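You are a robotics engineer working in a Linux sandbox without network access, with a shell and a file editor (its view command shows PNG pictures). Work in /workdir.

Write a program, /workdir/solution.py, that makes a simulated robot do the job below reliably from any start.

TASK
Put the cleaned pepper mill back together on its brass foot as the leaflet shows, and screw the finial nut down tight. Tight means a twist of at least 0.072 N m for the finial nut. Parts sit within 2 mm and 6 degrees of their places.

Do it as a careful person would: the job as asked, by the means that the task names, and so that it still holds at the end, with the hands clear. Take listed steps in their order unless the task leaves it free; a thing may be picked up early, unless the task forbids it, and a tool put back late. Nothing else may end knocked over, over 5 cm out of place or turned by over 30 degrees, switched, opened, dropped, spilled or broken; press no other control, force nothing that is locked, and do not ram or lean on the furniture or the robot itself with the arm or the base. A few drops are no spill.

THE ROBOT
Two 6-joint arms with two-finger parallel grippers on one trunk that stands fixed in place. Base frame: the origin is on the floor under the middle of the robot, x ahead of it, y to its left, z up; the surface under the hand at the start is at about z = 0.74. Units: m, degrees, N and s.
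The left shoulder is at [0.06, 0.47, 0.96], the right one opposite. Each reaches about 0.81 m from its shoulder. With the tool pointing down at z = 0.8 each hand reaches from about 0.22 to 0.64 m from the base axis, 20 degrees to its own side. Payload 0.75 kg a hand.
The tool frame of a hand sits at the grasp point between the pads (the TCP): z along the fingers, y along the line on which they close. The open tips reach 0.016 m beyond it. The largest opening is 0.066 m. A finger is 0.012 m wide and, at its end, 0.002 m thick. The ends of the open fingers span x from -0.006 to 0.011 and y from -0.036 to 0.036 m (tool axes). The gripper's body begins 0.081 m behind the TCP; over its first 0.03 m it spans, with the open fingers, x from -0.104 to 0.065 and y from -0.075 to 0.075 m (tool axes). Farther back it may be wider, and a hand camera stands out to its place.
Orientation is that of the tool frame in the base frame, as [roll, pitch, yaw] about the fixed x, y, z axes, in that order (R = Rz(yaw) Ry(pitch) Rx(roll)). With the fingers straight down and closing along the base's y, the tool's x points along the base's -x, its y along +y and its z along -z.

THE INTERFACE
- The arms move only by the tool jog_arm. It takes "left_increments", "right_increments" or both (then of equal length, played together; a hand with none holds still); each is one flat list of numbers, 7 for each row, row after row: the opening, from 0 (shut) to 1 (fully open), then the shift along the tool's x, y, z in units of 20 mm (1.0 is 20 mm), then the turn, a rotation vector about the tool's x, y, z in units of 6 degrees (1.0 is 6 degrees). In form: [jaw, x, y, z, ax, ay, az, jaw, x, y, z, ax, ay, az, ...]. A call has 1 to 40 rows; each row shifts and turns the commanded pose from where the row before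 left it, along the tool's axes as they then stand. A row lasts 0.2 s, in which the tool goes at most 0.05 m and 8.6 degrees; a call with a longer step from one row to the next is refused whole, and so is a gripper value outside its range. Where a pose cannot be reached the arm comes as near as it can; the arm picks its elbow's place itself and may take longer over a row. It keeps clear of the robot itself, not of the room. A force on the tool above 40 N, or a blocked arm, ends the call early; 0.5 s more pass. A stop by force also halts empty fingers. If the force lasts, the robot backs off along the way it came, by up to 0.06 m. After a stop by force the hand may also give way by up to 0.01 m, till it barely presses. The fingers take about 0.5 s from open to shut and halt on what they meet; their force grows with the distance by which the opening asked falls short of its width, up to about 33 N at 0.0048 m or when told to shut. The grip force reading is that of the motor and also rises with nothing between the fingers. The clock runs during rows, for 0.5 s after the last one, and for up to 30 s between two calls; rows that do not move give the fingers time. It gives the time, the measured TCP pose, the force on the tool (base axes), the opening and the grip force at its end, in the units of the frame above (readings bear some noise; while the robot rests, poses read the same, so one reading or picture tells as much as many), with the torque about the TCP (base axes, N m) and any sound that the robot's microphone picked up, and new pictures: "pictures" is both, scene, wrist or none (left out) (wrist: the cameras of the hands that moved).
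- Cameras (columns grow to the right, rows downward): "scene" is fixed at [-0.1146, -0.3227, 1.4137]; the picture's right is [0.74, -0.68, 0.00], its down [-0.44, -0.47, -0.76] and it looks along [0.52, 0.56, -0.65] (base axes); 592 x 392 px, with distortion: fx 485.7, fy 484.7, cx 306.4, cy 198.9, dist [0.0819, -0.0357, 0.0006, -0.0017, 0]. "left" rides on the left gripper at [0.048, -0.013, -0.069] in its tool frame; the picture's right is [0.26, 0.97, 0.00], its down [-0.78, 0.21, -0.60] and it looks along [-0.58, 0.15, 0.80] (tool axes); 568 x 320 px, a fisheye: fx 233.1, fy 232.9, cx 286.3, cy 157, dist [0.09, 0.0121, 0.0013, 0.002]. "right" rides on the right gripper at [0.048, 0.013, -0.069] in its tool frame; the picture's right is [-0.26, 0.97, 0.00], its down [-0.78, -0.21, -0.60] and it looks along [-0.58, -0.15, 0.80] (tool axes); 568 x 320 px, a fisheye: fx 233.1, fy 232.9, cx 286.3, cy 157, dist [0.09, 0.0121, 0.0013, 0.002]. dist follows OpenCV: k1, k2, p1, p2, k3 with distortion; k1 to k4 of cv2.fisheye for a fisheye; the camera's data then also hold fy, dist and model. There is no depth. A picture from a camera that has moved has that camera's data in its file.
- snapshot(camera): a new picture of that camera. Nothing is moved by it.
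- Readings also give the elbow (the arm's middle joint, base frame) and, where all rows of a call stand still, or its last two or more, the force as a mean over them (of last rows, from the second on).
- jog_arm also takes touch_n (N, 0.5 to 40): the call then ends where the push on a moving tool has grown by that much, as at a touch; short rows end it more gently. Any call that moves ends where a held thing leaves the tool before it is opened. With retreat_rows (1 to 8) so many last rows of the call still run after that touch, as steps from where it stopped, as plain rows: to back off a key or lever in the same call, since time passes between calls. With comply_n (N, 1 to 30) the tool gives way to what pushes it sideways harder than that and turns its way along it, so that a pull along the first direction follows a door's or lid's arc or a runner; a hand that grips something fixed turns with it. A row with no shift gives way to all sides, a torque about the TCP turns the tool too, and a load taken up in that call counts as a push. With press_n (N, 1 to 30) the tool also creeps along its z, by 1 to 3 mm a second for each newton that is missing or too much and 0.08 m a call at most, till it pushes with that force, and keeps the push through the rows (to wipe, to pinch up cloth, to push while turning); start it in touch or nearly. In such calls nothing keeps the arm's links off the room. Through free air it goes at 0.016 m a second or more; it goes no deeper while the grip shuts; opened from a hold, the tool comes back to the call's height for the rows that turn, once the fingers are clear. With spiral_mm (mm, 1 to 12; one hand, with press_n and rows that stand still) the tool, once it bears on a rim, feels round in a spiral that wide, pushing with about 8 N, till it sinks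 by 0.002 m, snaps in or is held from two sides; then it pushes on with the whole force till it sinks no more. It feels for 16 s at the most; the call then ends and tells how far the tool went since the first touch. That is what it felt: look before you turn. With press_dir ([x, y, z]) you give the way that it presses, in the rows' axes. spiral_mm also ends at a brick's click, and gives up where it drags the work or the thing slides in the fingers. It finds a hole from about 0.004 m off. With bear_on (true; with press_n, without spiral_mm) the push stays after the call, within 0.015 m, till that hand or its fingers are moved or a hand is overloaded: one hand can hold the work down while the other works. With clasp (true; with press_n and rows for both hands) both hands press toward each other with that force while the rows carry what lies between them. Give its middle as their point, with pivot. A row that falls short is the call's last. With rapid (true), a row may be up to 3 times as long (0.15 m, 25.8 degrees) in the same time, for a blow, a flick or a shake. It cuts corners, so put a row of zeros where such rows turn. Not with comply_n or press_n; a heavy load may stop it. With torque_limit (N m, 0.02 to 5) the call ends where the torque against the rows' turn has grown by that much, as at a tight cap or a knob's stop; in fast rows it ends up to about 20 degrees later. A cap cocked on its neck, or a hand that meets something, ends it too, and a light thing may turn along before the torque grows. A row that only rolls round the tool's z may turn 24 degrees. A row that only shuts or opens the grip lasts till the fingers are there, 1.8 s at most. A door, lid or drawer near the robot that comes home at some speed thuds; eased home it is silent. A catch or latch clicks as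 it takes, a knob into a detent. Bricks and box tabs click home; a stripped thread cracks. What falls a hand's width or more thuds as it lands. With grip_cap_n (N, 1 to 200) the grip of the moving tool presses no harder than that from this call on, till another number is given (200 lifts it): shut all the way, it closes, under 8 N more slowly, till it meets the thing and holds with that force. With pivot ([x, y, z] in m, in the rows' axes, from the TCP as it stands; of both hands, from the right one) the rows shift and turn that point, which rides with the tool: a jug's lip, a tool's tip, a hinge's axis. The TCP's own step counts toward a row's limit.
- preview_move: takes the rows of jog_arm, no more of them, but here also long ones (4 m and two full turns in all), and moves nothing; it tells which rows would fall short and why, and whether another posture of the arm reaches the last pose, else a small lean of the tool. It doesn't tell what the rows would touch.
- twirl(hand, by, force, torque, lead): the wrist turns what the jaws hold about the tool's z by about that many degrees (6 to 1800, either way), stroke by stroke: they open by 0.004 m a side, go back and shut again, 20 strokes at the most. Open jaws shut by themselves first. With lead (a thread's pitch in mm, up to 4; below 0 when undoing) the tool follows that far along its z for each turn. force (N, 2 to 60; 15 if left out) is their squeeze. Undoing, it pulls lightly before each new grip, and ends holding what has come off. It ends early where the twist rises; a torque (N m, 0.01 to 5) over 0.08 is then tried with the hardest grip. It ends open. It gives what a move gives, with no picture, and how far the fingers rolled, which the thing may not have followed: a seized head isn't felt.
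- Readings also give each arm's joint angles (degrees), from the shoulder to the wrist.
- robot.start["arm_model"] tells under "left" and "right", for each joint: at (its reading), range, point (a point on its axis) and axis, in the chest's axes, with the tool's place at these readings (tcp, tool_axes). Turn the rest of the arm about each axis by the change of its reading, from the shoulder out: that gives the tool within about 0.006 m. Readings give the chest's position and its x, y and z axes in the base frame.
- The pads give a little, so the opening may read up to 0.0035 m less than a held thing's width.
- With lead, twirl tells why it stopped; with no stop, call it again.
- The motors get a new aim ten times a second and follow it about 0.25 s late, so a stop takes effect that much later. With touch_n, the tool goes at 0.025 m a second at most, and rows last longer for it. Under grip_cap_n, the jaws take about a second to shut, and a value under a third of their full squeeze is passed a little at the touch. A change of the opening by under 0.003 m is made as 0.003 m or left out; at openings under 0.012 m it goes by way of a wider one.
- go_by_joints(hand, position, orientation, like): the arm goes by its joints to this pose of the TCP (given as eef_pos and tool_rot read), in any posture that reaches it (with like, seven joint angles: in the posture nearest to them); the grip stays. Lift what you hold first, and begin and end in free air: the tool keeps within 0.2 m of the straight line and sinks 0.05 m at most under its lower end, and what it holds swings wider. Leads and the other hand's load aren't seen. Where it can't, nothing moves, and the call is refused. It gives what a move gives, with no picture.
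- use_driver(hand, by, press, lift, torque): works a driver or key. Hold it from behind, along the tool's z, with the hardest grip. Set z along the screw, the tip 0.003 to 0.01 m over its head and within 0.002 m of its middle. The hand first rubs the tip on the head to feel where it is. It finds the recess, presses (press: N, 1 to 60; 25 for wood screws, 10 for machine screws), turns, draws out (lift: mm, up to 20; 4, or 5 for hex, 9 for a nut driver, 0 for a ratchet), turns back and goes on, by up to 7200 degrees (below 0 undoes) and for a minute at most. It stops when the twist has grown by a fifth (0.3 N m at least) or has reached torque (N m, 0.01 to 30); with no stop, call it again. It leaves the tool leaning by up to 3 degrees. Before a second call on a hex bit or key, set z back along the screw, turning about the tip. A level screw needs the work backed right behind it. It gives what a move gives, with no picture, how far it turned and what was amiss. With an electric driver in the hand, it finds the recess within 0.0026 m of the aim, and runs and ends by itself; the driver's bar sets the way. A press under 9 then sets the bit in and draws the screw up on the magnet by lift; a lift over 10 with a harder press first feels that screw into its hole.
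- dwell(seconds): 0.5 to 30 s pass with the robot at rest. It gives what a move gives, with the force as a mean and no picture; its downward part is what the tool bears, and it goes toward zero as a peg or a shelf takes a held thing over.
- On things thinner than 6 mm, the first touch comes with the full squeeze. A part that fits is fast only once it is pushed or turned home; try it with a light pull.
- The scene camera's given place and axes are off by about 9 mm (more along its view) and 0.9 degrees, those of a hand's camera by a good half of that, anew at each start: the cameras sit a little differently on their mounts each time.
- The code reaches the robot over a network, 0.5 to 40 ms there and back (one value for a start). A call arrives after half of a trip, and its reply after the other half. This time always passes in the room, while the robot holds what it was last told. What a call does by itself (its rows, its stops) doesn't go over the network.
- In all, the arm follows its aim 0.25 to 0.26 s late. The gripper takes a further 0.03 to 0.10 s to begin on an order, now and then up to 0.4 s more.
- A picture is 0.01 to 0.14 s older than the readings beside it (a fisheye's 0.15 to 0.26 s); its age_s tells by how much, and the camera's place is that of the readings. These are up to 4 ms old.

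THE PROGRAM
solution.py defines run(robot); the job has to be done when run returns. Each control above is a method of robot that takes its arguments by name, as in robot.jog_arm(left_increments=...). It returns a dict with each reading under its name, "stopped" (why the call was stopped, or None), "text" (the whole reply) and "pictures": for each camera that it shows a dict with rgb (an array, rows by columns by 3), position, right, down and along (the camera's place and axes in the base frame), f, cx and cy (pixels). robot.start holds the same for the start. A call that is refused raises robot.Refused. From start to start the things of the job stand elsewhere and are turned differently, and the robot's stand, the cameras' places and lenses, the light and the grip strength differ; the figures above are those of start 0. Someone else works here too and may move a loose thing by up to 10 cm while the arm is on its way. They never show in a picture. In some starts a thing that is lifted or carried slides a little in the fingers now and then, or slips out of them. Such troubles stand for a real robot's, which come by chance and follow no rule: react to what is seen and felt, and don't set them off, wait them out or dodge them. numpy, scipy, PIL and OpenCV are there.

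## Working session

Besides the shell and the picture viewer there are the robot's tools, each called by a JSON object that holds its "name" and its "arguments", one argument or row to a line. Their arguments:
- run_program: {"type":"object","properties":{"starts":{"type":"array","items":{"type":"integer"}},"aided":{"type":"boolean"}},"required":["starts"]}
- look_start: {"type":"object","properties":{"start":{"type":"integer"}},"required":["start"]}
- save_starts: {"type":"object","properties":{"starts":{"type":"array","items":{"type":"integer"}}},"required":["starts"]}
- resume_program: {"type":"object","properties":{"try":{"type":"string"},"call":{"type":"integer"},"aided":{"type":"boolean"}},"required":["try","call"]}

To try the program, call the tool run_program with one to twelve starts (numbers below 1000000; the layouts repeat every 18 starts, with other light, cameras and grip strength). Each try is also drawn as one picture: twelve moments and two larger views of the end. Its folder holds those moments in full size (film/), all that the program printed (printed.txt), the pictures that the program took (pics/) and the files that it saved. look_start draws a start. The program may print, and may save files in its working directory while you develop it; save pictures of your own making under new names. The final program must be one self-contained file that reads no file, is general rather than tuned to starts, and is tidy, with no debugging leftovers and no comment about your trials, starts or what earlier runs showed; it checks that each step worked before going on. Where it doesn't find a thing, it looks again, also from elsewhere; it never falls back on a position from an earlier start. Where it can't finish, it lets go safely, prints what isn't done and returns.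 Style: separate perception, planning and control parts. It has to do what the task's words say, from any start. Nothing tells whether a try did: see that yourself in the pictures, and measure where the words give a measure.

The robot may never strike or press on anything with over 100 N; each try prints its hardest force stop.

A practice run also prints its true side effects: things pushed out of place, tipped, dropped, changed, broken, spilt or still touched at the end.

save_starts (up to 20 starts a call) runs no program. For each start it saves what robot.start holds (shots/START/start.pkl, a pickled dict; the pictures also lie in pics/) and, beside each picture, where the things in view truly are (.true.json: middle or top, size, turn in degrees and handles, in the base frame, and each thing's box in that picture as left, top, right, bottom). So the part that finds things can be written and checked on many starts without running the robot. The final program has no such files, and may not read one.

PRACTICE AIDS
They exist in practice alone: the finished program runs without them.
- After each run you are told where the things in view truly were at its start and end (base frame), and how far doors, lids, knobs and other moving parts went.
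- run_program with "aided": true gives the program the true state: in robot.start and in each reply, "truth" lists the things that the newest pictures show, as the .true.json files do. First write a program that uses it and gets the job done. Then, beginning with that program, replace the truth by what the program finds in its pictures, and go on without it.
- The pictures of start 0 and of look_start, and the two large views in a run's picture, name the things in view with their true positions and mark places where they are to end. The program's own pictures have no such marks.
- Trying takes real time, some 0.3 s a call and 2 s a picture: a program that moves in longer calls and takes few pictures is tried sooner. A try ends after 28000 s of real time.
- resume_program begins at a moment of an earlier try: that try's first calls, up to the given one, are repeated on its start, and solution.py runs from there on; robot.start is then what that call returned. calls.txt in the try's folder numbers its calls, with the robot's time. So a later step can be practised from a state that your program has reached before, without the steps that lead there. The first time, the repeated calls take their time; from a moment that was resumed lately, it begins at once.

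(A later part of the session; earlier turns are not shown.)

```bash
cd /workdir && sed -n 1050,1530p solution.py
```

```text
        return None

    def way_up(self, hand, point, axes, clear=0.05):
        """Corners of the way straight up by `clear` and on to the travelling height; None if it is out of reach."""
        corners = [point, point + UP * clear]
        if any(self.models[hand].joints(corner, axes, 3 * DEG) is None for corner in corners):
            return None
        top = self.above(hand, corners[1], axes)
        return None if top is None else corners + [top]

    def way_out(self, hand, point, axes):
        """Corners of a way up from wherever the tool has stopped."""
        for clear in (TABLE + SHAFT_TOP + 0.07 - point[2], 0.05, 0.02, 0):
            corner = point + UP * max(clear, 0)
            top = self.above(hand, corner, axes)
            if top is not None and (clear == 0 or self.models[hand].joints(corner, axes) is not None):
                return [corner, top]
        raise Trouble("the %s arm finds no way up" % hand)

    def builds(self, hand, place):
        """Whether a hand can put parts on a mill at this place."""
        model = self.models[hand]
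        axes = tool_axes(model.polar(place)[0])
        return model.polar(place)[1] > 0.28 and model.joints(at_height(place, TRAVEL_HEIGHT), axes, 5 * DEG) is not None

    def builders(self):
        return [hand for hand in HANDS if FOOT in self.scene.marks and self.builds(hand, self.scene.place(FOOT))]

    # ----- stances

    def stance(self, hand, place, choices, obstacles):
        """The best of some (axes, spot, gap) for standing at a place; None if none is in reach."""
        model, best = self.models[hand], None
        bearing, distance = model.polar(place)
        apart = np.hypot(*(obstacles - place)[:, :2].T)
        for axes, spot, gap in choices:
            way, (yaw, tilt) = self.way_up(hand, place - axes @ spot, axes), yaw_and_tilt(axes)
            if way is None or abs(wrap(yaw - bearing)) > 167 * DEG:
                continue
            points = [*np.linspace(way[0], way[1], 3), *np.linspace(way[1], way[2], 5)[1:]]
            near = obstacles[apart < 0.22 + 0.1 * abs(tilt)]
            free = room(near, gripper_boxes(gap), [(point, axes) for point in points])
            if abs(tilt) > 31 * DEG:
                forearm = model.forearm(model.joints(way[0], axes))
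                free = min(free, headroom(way[0], axes), cdist(forearm, obstacles).min() - 0.04,
                           forearm[0, 0] - TRUNK - 0.04)
            failed = sum(norm(s.point - way[0]) < 0.02 and norm(s.axes - axes) < 0.4 for s in self.failures)
            merit = (min(free, 0.008) + 0.3 * min(free, 0.02) - 1.2 * MM * abs(wrap(yaw - bearing)) - 0.008 * abs(tilt)
                     - 0.03 * max(0, distance - 0.5) - 0.004 * failed)
            if best is None or merit > best.merit:
                best = Stance(hand, way[0], axes, spot, gap, free, merit)
        return best

    def yaws(self, hand, place):
        return self.models[hand].polar(place)[0] + np.arange(-165, 166, 15) * DEG

    def grasp(self, part, place, hands, tilts=(0,), obstacles=None, play=PLAY):
        """The best stance for taking a part from a place; None if there is no safe one."""
        obstacles = self.obstacles(without=part) if obstacles is None else obstacles
        body, stances = self.scene.body(part), []
        for hand, tilt in itertools.product(hands, np.array(tilts) * DEG):
            across = 1 * MM if part is NUT and not tilt else PAD_MIDDLE + 6 * MM * math.sin(tilt)
            end = np.array([across, 0, FINGER_END])
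            spot = end - tool_axes(0, tilt).T @ UP * (body.lowest_grip + 1 * MM * abs(math.sin(tilt)))
            spans = [(axes, body.span(axes[:, 1])) for axes in (tool_axes(yaw, tilt) for yaw in self.yaws(hand, place))]
            choices = [(axes, spot, opening(span, play)) for axes, span in spans if span < FULL_GAP - 6 * MM]
            stances.append(self.stance(hand, place, choices, obstacles))
        return max((s for s in stances if s and s.room > play / 6), key=lambda s: s.merit, default=None)

    def any_grasp(self, part):
        """A stance that gets a part out of an awkward place."""
        for play in (PLAY, PLAY / 2):
            stance = self.grasp(part, self.scene.place(part), HANDS, TILTS, play=play)
            if stance:
                return stance
        raise Trouble("no hand can get at the %s" % part.name)

    def fallen_grasp(self, fallen):
        """A stance for taking a fallen part across its waist, leaning so that it can then be turned up; or None."""
        place, obstacles, stances = self.scene.place(fallen.part), self.obstacles(without=fallen.part), []
        for hand, tilt in itertools.product(HANDS, np.array([-45, -35, -25, -12, 0, 12, 25, 35, 45]) * DEG):
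            below = fallen.grip[2] - 1.5 * MM - 5 * MM * abs(math.sin(tilt))
            depth = np.clip(below / math.cos(tilt), 2 * MM, 10 * MM)
            for yaw in self.yaws(hand, place)[::2] if fallen.inverted else fallen.heading + np.array([0, math.pi]):
                axes = tool_axes(yaw, tilt)
                spot = np.array([PAD_MIDDLE, 0, FINGER_END - depth]) - axes.T @ fallen.grip
                stance = self.stance(hand, place, [(axes, spot, opening(fallen.width))], obstacles)
                if stance and stance.room > 3 * MM:
                    stance.merit -= 0.05 * abs(upright_tilt(fallen, axes) - 10 * DEG)
                    stances.append(stance)
        return max(stances, key=lambda stance: stance.merit, default=None)

    def righting(self, fallen, held):
        """A stance that lets a fallen part go as near to upright as the hand can turn it, and as low as it can."""
        part, upright, waist = fallen.part, upright_tilt(fallen, held.axes), held.spot + held.axes.T @ fallen.grip
        options = []
        for tilt in {np.clip(upright, -limit, limit) for limit in np.arange(30, 91, 5) * DEG}:
            axes, level = tool_axes(0, tilt), Fallen(part, abs(upright - tilt), 0).grip[2]
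            drop = max(0, 0.012 - headroom(UP * (TABLE + level) - axes @ waist, axes))
            options.append((abs(upright - tilt) / DEG + 0.5 * drop / MM, tilt, waist - axes.T @ UP * (level + drop)))
        obstacles = self.obstacles(without=part)
        for _, tilt, spot in sorted(options, key=lambda option: option[0]):
            for place in self.roomy_places(part, [held.hand], held.point, 0.1)[:25]:
                choices = [(tool_axes(yaw, tilt), spot, held.gap) for yaw in self.yaws(held.hand, place)]
                stance = self.stance(held.hand, place, choices, obstacles)
                if stance and stance.room > 0.01:
                    return stance
        raise Trouble("there is no room to stand the %s up" % part.name)

    def setting(self, part, place, held):
        """The best stance for setting a part down as it is held; None if there is no safe one."""
        tilt = yaw_and_tilt(held.axes)[1]
        choices = [(tool_axes(yaw, tilt), held.spot, held.gap) for yaw in self.yaws(held.hand, place)]
        best = self.stance(held.hand, place, choices, self.obstacles(without=part))
        return best if best and best.room > 5 * MM else None

    def threading(self, hand, part, spot, turns=range(-105, 106, 15)):
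        """The tool's pose for a look at the mill past a held part, turned to leave room for putting the part on."""
        place, boxes = self.scene.place(FOOT), gripper_boxes(opening(part.width))
        obstacles, bearing = self.obstacles(without=FOOT), self.models[hand].polar(place)[0]
        lowest = at_height(place, max(LOWEST_ON_SHAFT, TABLE + part.seat + spot[2]))
        twists = np.linspace(-60, 60, 7) * DEG if part.keyed else [0]

        def merit(pose):
            return min(0.02, room(obstacles, boxes, [(lowest, rot_z(twist) @ pose[1]) for twist in twists]))

        for aside in np.array([1, 0.5, 0]) * part.radius:
            poses = [(place + UP * (SHAFT_TOP + 0.022) - axes @ (spot + [aside, 0, 0]), axes)
                     for axes in (tool_axes(bearing + turn * DEG) for turn in sorted(turns, key=abs))]
            poses = [pose for pose in poses if self.way_up(hand, *pose, clear=0)]
            if poses:
                return max(poses, key=merit)
        raise Trouble("the mill is out of the %s arm's reach" % hand)

    def views(self, hand, place, aside, height):
        """Poses, so far aside of a place and above it, from which a hand's camera sees it from different sides."""
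        bearing, obstacles, poses = self.models[hand].polar(place)[0], self.obstacles(), []
        for turn in (0, 110, -110, 55, -55, 160, -160):
            choice = tool_axes(bearing + turn * DEG), np.array([-aside, 0, height]), FULL_GAP
            stance = self.stance(hand, place, [choice], obstacles)
            if stance and stance.room > 0.012:
                poses.append((stance.point, stance.axes))
        return poses

    # ----- places

    def lookouts(self, near):
        """Places spread over the mat, the nearest first."""
        places = grid(*[np.arange(low + 0.06, high, 0.1) for low, high in WORK_AREA.T], [TABLE])
        return sorted((place for place in places if self.scene.margin(place) > 0), key=lambda place: norm(place - near))

    def open_places(self, part, spacing=0.02):
        """Places on the mat where a part could stand, and how far each is from the nearest other thing."""
        scene = self.scene
        places = grid(*[np.arange(low, high, spacing) for low, high in WORK_AREA.T], [TABLE])
        places = places[[scene.margin(place) > part.radius + 0.02 for place in places]]
        apart = [np.linalg.norm(places - mark.place, axis=1) - other.radius - part.radius - 0.03 * (other is FOOT)
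                 for other, mark in scene.marks.items() if other is not part]
        return places, np.min(apart, axis=0, initial=1)

    def foot_move(self):
        """A stance for taking the foot and the place to build at; None if the foot's own place serves best."""
        scene, here = self.scene, self.scene.place(FOOT)
        takers = {part: {hand for hand in HANDS
                         if self.grasp(part, mark.place, [hand], obstacles=self.obstacles(part, here + UP))}
                  for part, mark in scene.marks.items() if part is not FOOT}

        def cost(place):
            hands = {hand for hand in HANDS if self.builds(hand, place)}
            beside_leaflet = abs(place[1] - scene.leaflet[1]) > scene.LEAFLET_WIDTH / 2 + 0.14
            if not hands or place[0] < 0.24 or place[0] > scene.leaflet[0] - 0.06 and not beside_leaflet:
                return math.inf
            crowding = sum(max(0, 0.085 + part.radius - norm(scene.place(part) - place)) for part in takers) / 0.03
            stretch = sum(max(0, self.models[hand].polar(place)[1] - 0.48) for hand in hands) / 0.3
            return sum(not hands & able for able in takers.values()) + crowding + stretch + 2.5 * (place is not here)

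        places, apart = self.open_places(FOOT, 0.01)
        stances = [self.grasp(FOOT, here, [hand], TILTS) for hand in HANDS]
        stances = sorted(filter(None, stances), key=lambda stance: -stance.merit)
        for site in sorted([here, *places[apart > 0.02]], key=cost):
            if cost(site) == math.inf:
                break
            if site is here:
                return None
            for stance in stances:
                setting = self.builds(stance.hand, site) and self.setting(FOOT, site, stance)
                if setting and setting.room > 0.012:
                    return stance, site
        raise Trouble("there is no place to build at")

    def roomy_places(self, part, hands, near, enough):
        """Open places for a part, first those with `enough` room that lie well within the reach of one of the hands."""
        places, apart = self.open_places(part)

        def merit(index):
            distance = min(self.models[hand].polar(places[index])[1] for hand in hands)
            return (min(apart[index], self.scene.margin(places[index]), enough)
                    - 0.3 * max(0, distance - 0.48, 0.3 - distance) - 0.02 * norm(places[index] - near))

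        return places[sorted(np.flatnonzero(apart > 0.015), key=merit, reverse=True)]

    def handover(self, part, held):
        """A stance that sets a held part down where a building hand can take it well."""
        builders = self.builders() or HANDS
        for place in self.roomy_places(part, builders, held.point, 0.04 if self.scene.stands(part) else 0.1):
            setting = self.models[held.hand].polar(place)[1] < 0.56 and self.setting(part, place, held)
            again = setting and self.grasp(part, place, builders)
            if again and again.room > 6 * MM:
                return setting
        raise Trouble("there is no room for the %s" % part.name)

    # ----- ways

    def route(self, hand, start, start_axes, goal, axes, load=None):
        """Poses that lead up to the travelling height, round the shoulder and down to the goal.

        load: corners of a box round what is carried, in tool axes
        """
        model, boxes = self.models[hand], gripper_boxes(FULL_GAP)
        if load is not None:
            boxes = np.concatenate([boxes, [load]])
        tops = self.above(hand, start, start_axes), self.above(hand, goal, axes)
        if tops[0] is None or tops[1] is None:
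            raise Trouble("a place is out of the %s arm's reach" % hand)
        ends = []
        for top, (yaw, tilt) in zip(tops, map(yaw_and_tilt, (start_axes, axes))):
            bearing, distance = model.polar(top)
            ends.append(np.array([bearing, distance, top[2], wrap(yaw - bearing), tilt]))
        obstacles, ways = self.obstacles(), []
        for tilted, limit in [(1, 1.0), (1, 0.45), (1, 0.35), (0, 0.42)]:
            corners = [ends[0], *[np.minimum(end, [9, limit, 9, 9, 9]) * [1, 1, 1, 1, tilted] for end in ends], ends[1]]
            steps = np.concatenate([np.linspace(a, b, 10) for a, b in itertools.pairwise(corners)])
            poses = [(model.from_polar(*step[:3]), tool_axes(step[0] + step[3], step[4])) for step in steps]
            path = [model.joints(*pose) for pose in poses]
            if all(q is not None for q in path) and np.abs(np.diff(path, axis=0)).max() < 90 * DEG:
                ways.append((min(0.02, room(obstacles, boxes, poses)), tilted, limit, poses))
        if not ways:
            raise Trouble("no way is open to the %s arm" % hand)
        return max(ways)[-1] + [(goal, axes)]


# =====================================================================
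# Control: one arm
# =====================================================================

ROLL = np.eye(6)[5]


class Arm:
    """Moves one arm in the calibrated frame, leading its soft joints by their sag and friction."""

    STIFFNESS = 220.0       # of shoulder and elbow, N m per radian

    def __init__(self, robot, hand):
        self.robot, self.hand = robot, hand
        self.read(robot.start)
        camera, (point, axes) = robot.start["pictures"][hand], forward(hand, self.q)
        self.model = ArmModel(hand, axes.T @ (camera["position"] - point),
                              axes.T @ np.column_stack([camera[name] for name in ("right", "down", "along")]))
        self.jaw = 1.0
        self.aim = self.q + self.lag(self.q)[0]
        self.ways = np.zeros(6)     # the direction in which each joint last moved

    # ----- readings

    def call(self, control, **arguments):
        try:
            return getattr(self.robot, control)(**arguments)
        except self.robot.Refused as refusal:
            raise Trouble("the robot has refused a call: %s" % refusal) from None

    def read(self, reply):
        self.reply = reply
        axes = Rotation.from_euler("xyz", reply[self.hand + "_tool_rot"], degrees=True).as_matrix()
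        q = inverse(self.hand, np.array(reply[self.hand + "_eef_pos"]), axes)
        self.q = self.q if q is None else q
        self.gap = reply[self.hand + "_finger_gap"]

    @property
    def pose(self):
        return self.model.tool(self.q)

    def place_of(self, spot, q=None):
        point, axes = self.model.tool(self.q if q is None else q)
        return point + axes @ spot

    def picture(self):
        return Picture(self.call("snapshot", camera=self.hand)["pictures"][self.hand], self.model, self.q, self.gap)

    # ----- commands

    @staticmethod
    def lag(q):
        """By how much the command leads a resting joint: the middle and half the width of its dead band."""
        forearm = FOREARM * math.sin(q[1] + q[2]) + 0.08 * math.sin(q[1] + q[2] + q[4])
        levers = np.array([0, 1.3 * (rot_y(q[1]) @ UPPER_ARM)[0] + forearm, forearm, 0, 0, 0])
        return -2.1 * DEG * levers, (np.array([0.26, 0.05, 0.13, 0.15, 0.15, 0.3]) + 1.35 * np.abs(levers)) * DEG

    def sync(self):
        """In free air, set the robot's command to the aim kept here, from which it slowly drifts."""
        point, axes = forward(self.hand, self.aim)
        angles = Rotation.from_matrix(axes).as_euler("xyz", degrees=True)
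        self.read(self.call("go_by_joints", hand=self.hand, position=point.tolist(), orientation=angles.tolist(),
                            like=[float(angle) for angle in self.reply[self.hand + "_joint angles"]]))

    def rows(self, start, end):
        """Rows of jog_arm that take the command from one set of joint angles to another."""
        (point, axes), (next_point, next_axes) = forward(self.hand, start), forward(self.hand, end)
        shift, turn = axes.T @ (next_point - point) / 0.02, rotation_vector(axes.T @ next_axes) / (6 * DEG)
        if norm(shift) > 2.4 or norm(turn) > (3.9 if np.array_equal(start[:5], end[:5]) else 1.4):
            return self.rows(start, (start + end) / 2) + self.rows((start + end) / 2, end)
        return [[self.jaw, *shift, *turn]]

    def send(self, aims, rest=1, **options):
        """Run the command through these joint angles and rest for some rows; raises Trouble at a stop."""
        aims = [self.aim, *aims]
        rows = [row for pair in itertools.pairwise(aims) for row in self.rows(*pair)] + [[self.jaw] + [0] * 6] * rest
        self.aim = aims[-1]
        for first in range(0, len(rows), 40):
            flat = [float(value) for row in rows[first:first + 40] for value in row]
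            self.read(self.call("jog_arm", **{self.hand + "_increments": flat}, pictures="none", **options))
            if self.reply["stopped"] or "out of reach" in self.reply["text"]:
                self.aim, self.ways = self.q + self.lag(self.q)[0], np.zeros(6)
                raise Trouble("the %s arm stopped: %s" % (self.hand, self.reply["stopped"] or "out of reach"))

    def follow(self, path, rest=1, steady=False):
        """Move the joints along a path; those that it leaves where they are keep their command.

        steady: a joint that goes on as it last went keeps the lead that it has now, which is finer in free air
        """
        sag, friction = self.lag(self.q)
        surplus = steady * np.clip(self.aim - self.q - sag - self.ways * friction, -0.5 * DEG, 0.5 * DEG)
        aims, aim, last = [], self.aim, self.q
        for q in path:
            sag, friction = self.lag(q)
            moves = np.abs(q - last) > 0.05 * DEG
            ways = np.where(moves, np.sign(q - last), self.ways)
            surplus, self.ways = surplus * (ways == self.ways), ways
            aim, last = np.where(moves, q + sag + ways * friction + surplus, aim), np.where(moves, q, last)
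            aims.append(aim)
        self.send(aims, rest)

    def relax(self):
        """Stop pushing."""
        self.ways = np.zeros(6)
        self.send([self.q + self.lag(self.q)[0]])

    def push(self, force):
        """Press straight down on what the tool rests on."""
        sag, friction = self.lag(self.q)
        tool = forward(self.hand, self.q)[0]
        elbow = (rot_y(self.q[1]) @ UPPER_ARM)[0]
        reach = self.model.polar(tool)[1]
        levers = np.array([0, reach, reach - elbow, 0, 0, 0])
        lead = sag + np.array([0, 1, 1, 0, 0, 0]) * friction + levers * force / self.STIFFNESS
        self.send(np.linspace(self.aim, self.q + lead, 5)[1:])

    def roll(self, angle, step=14 * DEG, **options):
        """Roll the wrist to this angle while the arm keeps its push; tells whether a torque limit has stopped it."""
        turn = angle - self.aim[5]
        self.ways[5] = np.sign(turn)
        try:
            self.send(np.linspace(self.aim, self.aim + turn * ROLL, math.ceil(abs(turn) / step) + 1)[1:], **options)
        except Trouble:
            if "torque" not in str(self.reply["stopped"]):
                raise
            return True
        return False

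    def grip(self, force):
        self.jaw = 0.0
        self.send([], rest=4, grip_cap_n=force)

    def open(self, gap):
        self.jaw = min(1.0, gap / FULL_GAP)
        self.send([], rest=2)

    # ----- moves

    def joint_path(self, poses, step):
        """Joint angles along straight lines through the poses, in even steps."""
        poses = [self.pose, *poses]
        turns = [rotation_vector(a.T @ b) for (_, a), (_, b) in itertools.pairwise(poses)]
        lengths = [max(norm(b[0] - a[0]) / step, norm(turn) / (6.5 * DEG), 1e-9)
                   for a, b, turn in zip(poses, poses[1:], turns)]
        ends = np.cumsum(lengths)
        path = []
        for reached in np.linspace(0, ends[-1], math.ceil(ends[-1]) + 1)[1:]:
            leg = min(np.searchsorted(ends, reached), len(ends) - 1)
            share = 1 - (ends[leg] - reached) / lengths[leg]
            (point, axes), (next_point, _) = poses[leg:leg + 2]
            pose = point + (next_point - point) * share, axes @ rotation(turns[leg] * share)
            path.append(self.model.joints(*pose, margin=-DEG))
        if any(q is None for q in path):
            raise Trouble("a move leaves the %s arm's reach" % self.hand)
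        return path

    def move(self, poses, step=0.03, rest=1):
        self.follow(self.joint_path(poses, step), rest)

    def line(self, point, axes=None, step=0.015, rest=1):
        self.move([(point, self.pose[1] if axes is None else axes)], step, rest)

    def steered(self, q, target, spot):
        """Joint angles like q whose wrist brings a spot of the tool over the target and keeps the tool's heading."""
        place, axes = self.place_of(spot, q), self.model.tool(q)[1]
        slopes = []
        for nudge in 1e-4 * np.eye(6)[3:]:
            point, turned = self.model.tool(q + nudge)
            slopes.append([*(point + turned @ spot - place)[:2], rotation_vector(turned @ axes.T)[2]])
        return q + np.r_[0, 0, 0, np.linalg.solve(np.transpose(slopes) / 1e-4, [*(target - place)[:2], 0])]

    def trim(self, target, spot, tolerance, tries=4):
        """Bring a spot of the tool over the target by the wrist, whose steps are the finest."""
        for _ in range(tries):
            if norm((target - self.place_of(spot))[:2]) < tolerance:
                break
            self.follow([self.steered(self.q, target, spot)], steady=True)

    def sink(self, target, spot, steady=False):
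        """Move a spot of the tool down to the target, steering by the wrist; gives the height that it lacks."""
        point, axes = self.pose
        path = self.joint_path([(point + UP * (target - self.place_of(spot))[2], axes)], 4 * MM)
        self.follow([self.steered(q, target, spot) for q in path], steady=steady)
        return (self.place_of(spot) - target)[2]

    def wiggle(self, target, spot, radius, twists):
        """Shake a spot of the tool round the target and roll through the twists, while the arm keeps its push."""
        shakes = [radius * np.array([math.cos(2.4 * i), math.sin(2.4 * i), 0]) for i in range(len(twists) - 1)] + [0]
        self.follow([self.steered(self.q + ROLL * twist, target + shake, spot) for twist, shake in zip(twists, shakes)])


# =====================================================================
# Control: looking, taking and setting down
# =====================================================================

# Poses (x, y, z, yaw and tilt in degrees) from which the hands' cameras cover the table.
VIEWS = {"left": [(0.36, 0.38, 0.95, 45, -10), (0.44, 0.36, 0.96, 30, -5), (0.44, 0.22, 0.95, 45, -10),
                  (0.44, 0.12, 0.95, -45, 10), (0.37, 0.05, 0.95, 45, -10), (0.28, 0.05, 0.94, 0, -10),
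                  (0.26, 0.22, 0.97, 0, -10), (0.36, 0.28, 0.93, -85, -10)],
         "right": [(0.38, -0.14, 0.95, -60, -10), (0.44, -0.12, 0.96, -30, -10), (0.26, -0.04, 0.95, 0, -10),
                   (0.38, -0.05, 0.95, 20, 15), (0.44, -0.14, 0.97, 45, -10), (0.36, -0.14, 0.93, 85, -10)]}


class Handling:
    """Works with one arm at a time, while the other one is parked."""

    GRIP_FORCE = 22

    def __init__(self, robot):
        self.arms = {hand: Arm(robot, hand) for hand in HANDS}
        models = {hand: arm.model for hand, arm in self.arms.items()}
        self.scene = Scene(models)
        self.planner = Planner(self.scene, models)
        self.arm = None         # the arm at work
        self.hold = None        # the stance in which it has taken scene.held

    # ----- moving about

    def use(self, hand):
        if self.arm is not self.arms[hand]:
            self.park()
            self.arm = self.arms[hand]
        return self.arm

    def park(self):
        if self.arm:
            self.go(PARKING[self.arm.hand], DOWN)
            self.arm = None

    def go(self, point, axes):
        load = self.scene.held and np.array([self.load().min(0), self.load().max(0)])
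        *way, goal = self.planner.route(self.arm.hand, *self.arm.pose, point, axes, load)
        self.arm.move(way)
        self.arm.sync()
        self.check_hold()
        self.arm.move([goal], rest=2)
        self.check_hold()

    def load(self):
        """Points round the held part, in tool axes."""
```

```bash
cd /workdir && sed -n 1530,1992p solution.py
```

```text
        """Points round the held part, in tool axes."""
        body = self.scene.body(self.scene.held)
        return self.hold.spot + cylinder(-UP * 2 * MM, body.radius + 2 * MM, body.height + 3 * MM) @ self.hold.axes

    def still_held(self):
        return self.arm.gap > self.scene.body(self.scene.held).thinnest * 0.6

    def check_hold(self):
        if self.scene.held and not self.still_held():
            raise Trouble("the %s has left the fingers" % self.scene.held.name)

    def recover(self):
        """After a trouble, get the hand up into free air and see how things stand."""
        arm = self.arm
        if not arm:
            return
        arm.relax()
        if self.scene.held and not self.still_held():
            self.scene.lose(self.scene.held)
            self.scene.held = None
        if not self.scene.held:
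            arm.open(max(arm.gap, 0.02) + 0.012)
        point, axes = arm.pose
        arm.move([(corner, axes) for corner in self.planner.way_out(arm.hand, point, axes)], step=0.01)
        arm.sync()
        self.look()

    # ----- looking

    def survey(self):
        """Look the whole table over, which also calibrates the arms and their cameras."""
        for arm in self.arms.values():
            arm.sync()
            arm.line(PARKING[arm.hand], DOWN, step=0.04)
        pictures = []
        for hand, arm in self.arms.items():
            for *point, yaw, tilt in VIEWS[hand]:
                arm.line(np.array(point), tool_axes(yaw * DEG, tilt * DEG), step=0.04, rest=2)
                pictures.append(arm.picture())
            fingers = [pictures[-1]]
            for gap in (0.046, 0.03, 0.017):
                arm.open(gap)
                fingers.append(arm.picture())
            arm.model.mount_at = arm.model.mount_at + find_mount(fingers)[0]
            arm.model.set_errors(arm.model.errors)
            arm.jaw = 1.0
            arm.move([(at_height(arm.pose[0], 0.97), arm.pose[1]), (PARKING[hand], DOWN)], step=0.04)
        for picture in pictures:
            picture.settle()
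        self.scene.first_sight(pictures)
        for part in PARTS:
            self.search(part)

    def look(self):
        picture = self.arm.picture()
        if self.scene.held:
            picture = picture.without([picture.from_tool(self.load())])
        self.scene.observe(picture)
        return picture

    def search(self, part):
        """Look the mat over, outward from the hand, if a part's place isn't known; tells whether it is known then."""
        scene = self.scene
        if part not in scene.marks:
            scene.lose(part)
            height = TRAVEL_HEIGHT - TABLE if scene.held or FOOT not in scene.marks else 0.11
            for place in self.planner.lookouts(self.arm.pose[0] if self.arm else PARKING["left"]):
                hands = [self.arm.hand] if scene.held else HANDS
                if self.view(hands, place, 0.02, height, 1) and part in scene.marks:
                    break
        return part in scene.marks

    def view(self, hands, place, aside, height, count):
        """Pictures of a place from up to `count` sides, by the hand that gets most of them."""
        views = {hand: self.planner.views(hand, place, aside, height)[:count] for hand in hands}
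        hand = max(hands, key=lambda hand: (len(views[hand]), self.arms[hand] is self.arm))
        pictures = []
        for point, axes in views[hand]:
            self.use(hand).jaw = 0.0 if self.scene.held else 1.0
            self.go(point, axes)
            pictures.append(self.look())
        return pictures

    def find(self, part):
        if not self.search(part):
            raise Trouble("the %s is not to be seen" % part.name)

    def examine(self, part):
        """Look closely at how a part lies that may have fallen."""
        height = FINGER_END + 0.03 + (SHAFT_TOP if part is FOOT else max(2 * part.radius, part.height))
        pictures = self.view(HANDS, self.scene.place(part), 0.045, height, 3)
        if not pictures:
            raise Trouble("no hand gets near the %s" % part.name)
        self.scene.judge(pictures, part)

    def sight(self, part, expected):
        """Where a part stands that should be close below the hand."""
        fit = self.scene.verify(self.look(), part)
        if fit.absent or norm(fit.place - expected) > 8 * MM:
            raise Trouble("the %s is not where it was" % part.name)
        return fit.place

    # ----- taking and setting down

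    def take(self, part, stance):
        arm, axes, body = self.use(stance.hand), stance.axes, self.scene.body(part)
        arm.jaw = stance.gap / FULL_GAP
        self.planner.failures.append(stance)
        self.go(stance.point + UP * 0.05, axes)
        place = self.sight(part, stance.point + axes @ stance.spot)
        arm.line(place + UP * 0.014 - axes @ stance.spot, axes, step=0.012, rest=2)
        place = self.sight(part, place)
        self.scene.doubt(part)
        self.close_on(body, place, stance.spot)
        self.planner.failures.pop()
        self.scene.unsure.discard(part)
        del self.scene.marks[part]
        self.lift(part, place, stance, 0.05)

    def close_on(self, body, place, spot, force=GRIP_FORCE):
        """From a little above, bring the open fingers round a part and grip it."""
        arm = self.arm
        target, end = place + body.grip, spot + arm.pose[1].T @ body.grip
        arm.trim(target, end, 1.2 * MM, 2)
        lack = arm.sink(target + UP * 3 * MM, end) + 3 * MM
        for _ in range(4):
            if 1.2 * MM < lack < 8 * MM:
                lack = arm.sink(target, end, steady=True)
        if lack > 3 * MM:
            raise Trouble("the fingers don't get down round the %s" % body.name)
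        if lack < -2 * MM:
            arm.relax()
        arm.trim(target, end, 0.8 * MM)
        arm.grip(force)
        if abs(arm.gap - body.width) > 3 * MM if body in PARTS else arm.gap < 0.7 * body.thinnest:
            raise Trouble("the fingers have missed the %s" % body.name)

    def lift(self, part, place, stance, height):
        """See how a gripped part sits in the fingers and lift it."""
        arm = self.arm
        point, axes = arm.pose
        spot = axes.T @ (locate(arm.picture(), self.scene.body(part).shape, place, 3 * MM).place - point)
        self.scene.held, self.hold = part, replace(stance, point=point, spot=spot)
        out = np.array([max(0, TRUNK + 6 * MM + self.scene.body(part).radius - place[0]), 0, 0])
        arm.move([(point + out + UP * 5 * MM, axes), (point + out + UP * height, axes)], step=0.01)
        self.check_hold()

    def set_down(self, stance):
        arm, part = self.arm, self.scene.held
        body = self.scene.body(part)
        self.planner.failures.append(stance)
        self.go(stance.point + UP * 0.05, stance.axes)
        arm.line(stance.point + UP * 0.01, stance.axes, step=0.012)
        arm.sink(at_height(arm.place_of(stance.spot), TABLE - 3 * MM), stance.spot)
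        self.check_hold()
        self.planner.failures.pop()
        self.scene.renew(part, arm.place_of(stance.spot))
        if body is not part:
            self.scene.doubt(part)
        self.let_go(stance.gap)
        arm.line(arm.pose[0] + UP * 0.05, step=0.012, rest=2)
        self.look()

    def let_go(self, gap):
        self.scene.held = None
        self.arm.relax()
        self.arm.open(gap)

    def stand_up(self, part):
        """See to it that a part stands upright at a known place, unless it is held upright."""
        scene, planner = self.scene, self.planner
        for _ in range(6):
            if not scene.held:
                self.find(part)
                if part in scene.unsure:
                    self.examine(part)
            if part not in scene.fallen:
                return
            fallen = scene.fallen[part]
            if not scene.held:
                self.take(part, planner.fallen_grasp(fallen) or planner.any_grasp(part))
            across = abs(self.hold.axes[:, 1] @ fallen.axes[:, 2]) < 0.05
            self.set_down(planner.righting(fallen, self.hold) if across else planner.handover(part, self.hold))
        raise Trouble("the %s doesn't stay upright" % part.name)

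    def fetch(self, part):
        """Get a part, upright, into a hand that can put it on the mill."""
        scene, planner = self.scene, self.planner
        for _ in range(4):
            self.stand_up(part)
            if not scene.held:
                self.take(part, planner.grasp(part, scene.place(part), planner.builders()) or planner.any_grasp(part))
            upright = scene.stands(part) and abs(yaw_and_tilt(self.hold.axes)[1]) < 5 * DEG
            if upright and self.hold.hand in planner.builders():
                return
            self.set_down(planner.handover(part, self.hold))
        raise Trouble("no building hand gets the %s" % part.name)


# =====================================================================
# Control: the job
# =====================================================================

def rocking(angle, count):
    """Twists that swing to and fro by an angle."""
    return angle * np.sin(np.arange(count) * math.pi / 4)


class Job(Handling):
    TRIES = 8
    HARDEST_GRIP = 60
    STROKE, STROKES = 160, 18       # the wrist rolls so many degrees to each side, so many times at most
    # Shake (mm) and roll (degrees) with which a square hole is searched for the shaft's square.
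    TWISTS = [(1.0, 25), (1.0, 50), (1.2, 0), (1.2, -25), (1.2, -50), (1.8, -25), (1.8, 0), (1.8, 25), (1.8, 50)]
    PULL = 50                       # degrees by which the wrist rolls with one grip once the nut is on its seat
    TIP_DRAG = 0.12                 # N m, the most that the fingertips take up as they rub on the head
    SEATED = 3.5 * MM               # a part that is seen to lie higher than this doesn't sit

    def __init__(self, robot):
        super().__init__(robot)
        self.site = None            # where the foot is being carried
        self.threaded = None        # the last part that a hand has felt go over the shaft
        self.turns = 0.0            # of the nut
        self.snug = False           # the nut has met its seat
        self.felt = []              # for each pull since then, whether the wrist has felt the full twist

    @property
    def tight(self):
        """The full twist has been felt twice; as the pads and the mat yield under it, four more pulls have followed."""
        return sum(self.felt) >= 2 and any(self.felt[:-4])

    def run(self):
        try:
            self.insist(self.survey)
            self.insist(self.place_foot)
            for part in PARTS[1:]:
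                self.insist(self.fit, part)
            self.insist(self.tighten)
            self.insist(self.park)
            print("The mill is together and its nut is tight.")
        except Trouble as trouble:
            self.give_up(trouble)

    def insist(self, step, *arguments):
        """Do a step, beginning it anew from free air after each trouble."""
        for attempt in range(self.TRIES):
            try:
                if attempt:
                    self.recover()
                return step(*arguments)
            except Trouble as trouble:
                if attempt == self.TRIES - 1:
                    raise
                print("Trying again, since %s." % trouble)

    def give_up(self, trouble):
        def put_away():
            if self.scene.held:
                self.set_down(self.planner.handover(self.scene.held, self.hold))

        for step in (self.recover, put_away, self.park):
            with contextlib.suppress(Trouble):
                self.insist(step)
        undone = ["fit the " + part.name for part in PARTS[self.scene.built:]] + ["tighten the nut"] * (not self.tight)
        print("Giving up, since %s. Not done: %s." % (trouble, ", ".join(undone) or "clear the hands away"))

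    # ----- building

    def place_foot(self):
        """Have the foot stand where there is room to build and the hands reach it."""
        self.stand_up(FOOT)
        if not self.scene.held:
            move = self.planner.foot_move()
            if not move:
                return
            stance, self.site = move
            self.take(FOOT, stance)
        self.set_down(self.planner.setting(FOOT, self.site, self.hold) or self.hold)
        self.sight(FOOT, self.scene.place(FOOT))

    def fit(self, part):
        """Put the next part on the mill and see that it sits."""
        scene = self.scene
        if scene.held is not FOOT:
            self.find(FOOT)
        if scene.held is FOOT or not scene.held and not (scene.stands(FOOT) and self.planner.builders()):
            self.place_foot()
        if scene.held or self.threaded is not part and self.search(part):
            self.fetch(part)
            self.lower(part, self.align(part))
            scene.held, self.threaded = None, part
            if part is NUT:
                self.turns, self.snug, self.felt = 0.0, False, []
                self.stroke()
            self.let_go(opening(part.width))
            scene.renew(FOOT)
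            self.arm.line(at_height(self.arm.pose[0], 0.92), rest=2)
        highest = (NUT_RESTS if part is NUT else part.seat) + self.SEATED
        height = self.inspect(part, highest)
        if height > highest:
            self.take_off(part, height)
            raise Trouble("the %s has stuck %.0f mm above its seat" % (part.name, (height - part.seat) / MM))
        scene.built += 1

    def align(self, part):
        """Bring the held part over the shaft's tip; gives where it now sits in the tool's axes."""
        arm, scene = self.arm, self.scene
        turns = [self.STROKE] if part is NUT else range(-105, 106, 15)
        point, axes = self.planner.threading(arm.hand, part, self.hold.spot, turns)
        self.go(point, axes)
        self.sight(FOOT, scene.place(FOOT))
        shaft = scene.place(FOOT)
        arm.line(shaft + UP * (SHAFT_TOP + 0.018) - axes @ self.hold.spot, axes, rest=2)
        self.check_hold()
        fit = locate_held(arm.picture(), part.shape, arm.place_of(self.hold.spot))
        spot = self.hold.spot = arm.pose[1].T @ (fit.place - arm.pose[0])
        arm.trim(shaft, spot, 1.5 * MM, 1)
        arm.sink(shaft + UP * (SHAFT_TOP + 7 * MM), spot)
        arm.trim(shaft, spot, 0.6 * MM)
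        return spot

    def lower(self, part, spot):
        """Take the held part as far down the shaft as the hand can go."""
        arm, shaft = self.arm, self.scene.place(FOOT)
        rest = NUT_RESTS if part is NUT else part.seat
        lowest, roll = max(rest, LOWEST_ON_SHAFT - TABLE - spot[2]), arm.q[5]

        def height():
            return arm.place_of(spot)[2] - TABLE

        while height() > lowest + 2.5 * MM:
            goal = max(height() - (9 * MM if height() > 0.1 else 14 * MM), lowest - (5 * MM if lowest == rest else 0))
            arm.sink(shaft + UP * goal, spot)
            before = height()
            if before > max(goal + 4.5 * MM, lowest + 2.5 * MM) and not self.work_past(part, spot, roll):
                if before > SHAFT_SQUARE - (14 if part.keyed else 8) * MM:
                    self.scene.doubt(part)
                    raise Trouble("the %s doesn't go over the shaft" % part.name)
                break
        self.check_hold()
        if lowest == rest:
            arm.sink(shaft + UP * (height() - 6 * MM), spot)
            arm.wiggle(shaft, spot, 1.2 * MM, rocking(3 * DEG, 9))

    def work_past(self, part, spot, roll):
        """Shake the held part and twist it to each side of a roll of the wrist till it drops; tells whether it did."""
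        arm, shaft = self.arm, self.scene.place(FOOT)
        at_square = part.keyed and -14 * MM < arm.place_of(spot)[2] - TABLE - SHAFT_SQUARE < 6 * MM
        if at_square:
            arm.grip(self.HARDEST_GRIP)
        for radius, twist in self.TWISTS if at_square else [(1.2, 0), (2.0, 0), (2.8, 0)]:
            before = arm.place_of(spot)[2]
            twists = np.linspace(0, roll + twist * DEG - arm.q[5], 14) if at_square else rocking(4 * DEG, 13)
            arm.wiggle(shaft, spot, radius * MM, twists)
            if arm.place_of(spot)[2] < before - 2.5 * MM:
                return True
        return False

    def inspect(self, part, highest):
        """The height at which a part lies on the shaft; looks from further sides while that seems over `highest`."""
        scene, arm, heights = self.scene, self.use_builder(), []
        arm.jaw = 1.0
        for point, axes in self.planner.views(arm.hand, scene.place(FOOT), 0.1, 0.17)[:3]:
            self.go(point, axes)
            fit = locate_on_shaft(self.look(), scene.place(FOOT), part)
            if not fit.absent if self.threaded is part else fit.good and fit.place[2] > TABLE + part.seat - 4.5 * MM:
                heights.append(fit.place[2] - TABLE)
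            if min(heights, default=math.inf) <= highest:
                break
        if part in scene.marks or not heights:
            self.threaded = None
            raise Trouble("the %s is not to be seen on the shaft" % part.name)
        return min(heights)

    def take_off(self, part, height):
        """Take a part that has stuck at this height off the shaft again."""
        arm, place = self.arm, self.scene.place(FOOT) + UP * height
        spot = np.array([PAD_MIDDLE, 0, FINGER_END + part.grip[2]])
        point, axes = self.planner.threading(arm.hand, part, spot)
        if place[2] + spot[2] < LOWEST_ON_SHAFT:
            return
        arm.jaw = opening(part.width) / FULL_GAP
        self.go(point, axes)
        levels = TABLE + SHAFT_TOP + 0.02, place[2] + 0.014
        arm.move([(at_height(place, z) - axes @ spot, axes) for z in levels], step=0.012, rest=2)
        self.close_on(part, place, spot)
        self.threaded = None
        self.lift(part, place, Stance(arm.hand, point, axes, spot, opening(part.width)), SHAFT_TOP + 0.02 - height)

    def use_builder(self):
        hands = self.planner.builders() or [min(HANDS, key=lambda hand: norm(SHOULDER[hand] - self.scene.place(FOOT)))]
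        return self.arm if self.arm and self.arm.hand in hands else self.use(hands[0])

    # ----- the nut

    def tighten(self):
        """Turn the nut stroke by stroke till the wrist feels that it is tight."""
        scene = self.scene
        self.find(FOOT)
        arm = self.use_builder()
        spot = np.array([0.7 * MM, 0, FINGER_END + NUT.grip[2]])
        point, axes = self.planner.threading(arm.hand, NUT, spot, [self.STROKE])
        arm.jaw = opening(NUT.width) / FULL_GAP
        self.go(point, axes)
        place = self.sight(FOOT, scene.place(FOOT))
        for _ in range(self.STROKES):
            if self.tight:
                break
            place = at_height(place, TABLE + max(NUT.seat, NUT_RESTS - PITCH * self.turns))
            arm.line(place + UP * 8 * MM - axes @ spot, axes, rest=2)
            fit = locate(arm.picture(), NUT.shape, place, 6 * MM)
            if fit.absent:
                raise Trouble("the %s is not on the shaft" % NUT.name)
            self.close_on(NUT, fit.place, spot, self.HARDEST_GRIP)
            if self.snug:
                self.draw_tight(spot)
            else:
                self.stroke()
            place = arm.place_of(spot)
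            scene.renew(FOOT, place)
            self.let_go(opening(NUT.width))
            if not self.tight:
                arm.roll(self.STROKE * DEG)
                arm.sync()
        if not self.tight:
            raise Trouble("the %s doesn't get tight" % NUT.name)
        arm.line(at_height(arm.pose[0], 0.92), rest=2)
        if self.inspect(NUT, NUT.seat + self.SEATED) > NUT.seat + self.SEATED:
            raise Trouble("the %s has bound above its seat" % NUT.name)

    def stroke(self):
        """Run the held nut down through the wrist's range, or till it meets its seat."""
        arm, start = self.arm, self.arm.q[5]
        arm.push(4)
        stopped = arm.roll(max(-self.STROKE * DEG, start - (NUT_TURNS - self.turns) * 2 * math.pi), torque_limit=0.05)
        self.turns += (start - arm.q[5]) / (2 * math.pi)
        self.snug = self.turns > NUT_TURNS - (0.75 if stopped else 0.05)

    def draw_tight(self, spot):
        """Turn the held nut on against its seat, and note whether the wrist feels the twist that is asked for.

        The mill stands free and takes a twist only as far as a push gives it friction on the mat. Such a push would
        slide the fingers down the nut, so their tips are set on the head first.
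        """
        arm = self.arm
        arm.relax()
        arm.open(NUT.width + 5 * MM)
        arm.sink(at_height(arm.place_of(spot), TABLE + NUT.seat - NUT.grip[2] - 4 * MM), spot)
        arm.push(3)
        arm.grip(self.HARDEST_GRIP)
        end = arm.aim[5] - self.PULL * DEG

        def twist(limit):
            arm.push(14)
            return arm.roll(end, 2 * DEG, torque_limit=limit + self.TIP_DRAG)

        self.felt.append(twist(TIGHT))
        if self.felt[-1]:
            twist(4 * TIGHT)


def run(robot):
    Job(robot).run()
```

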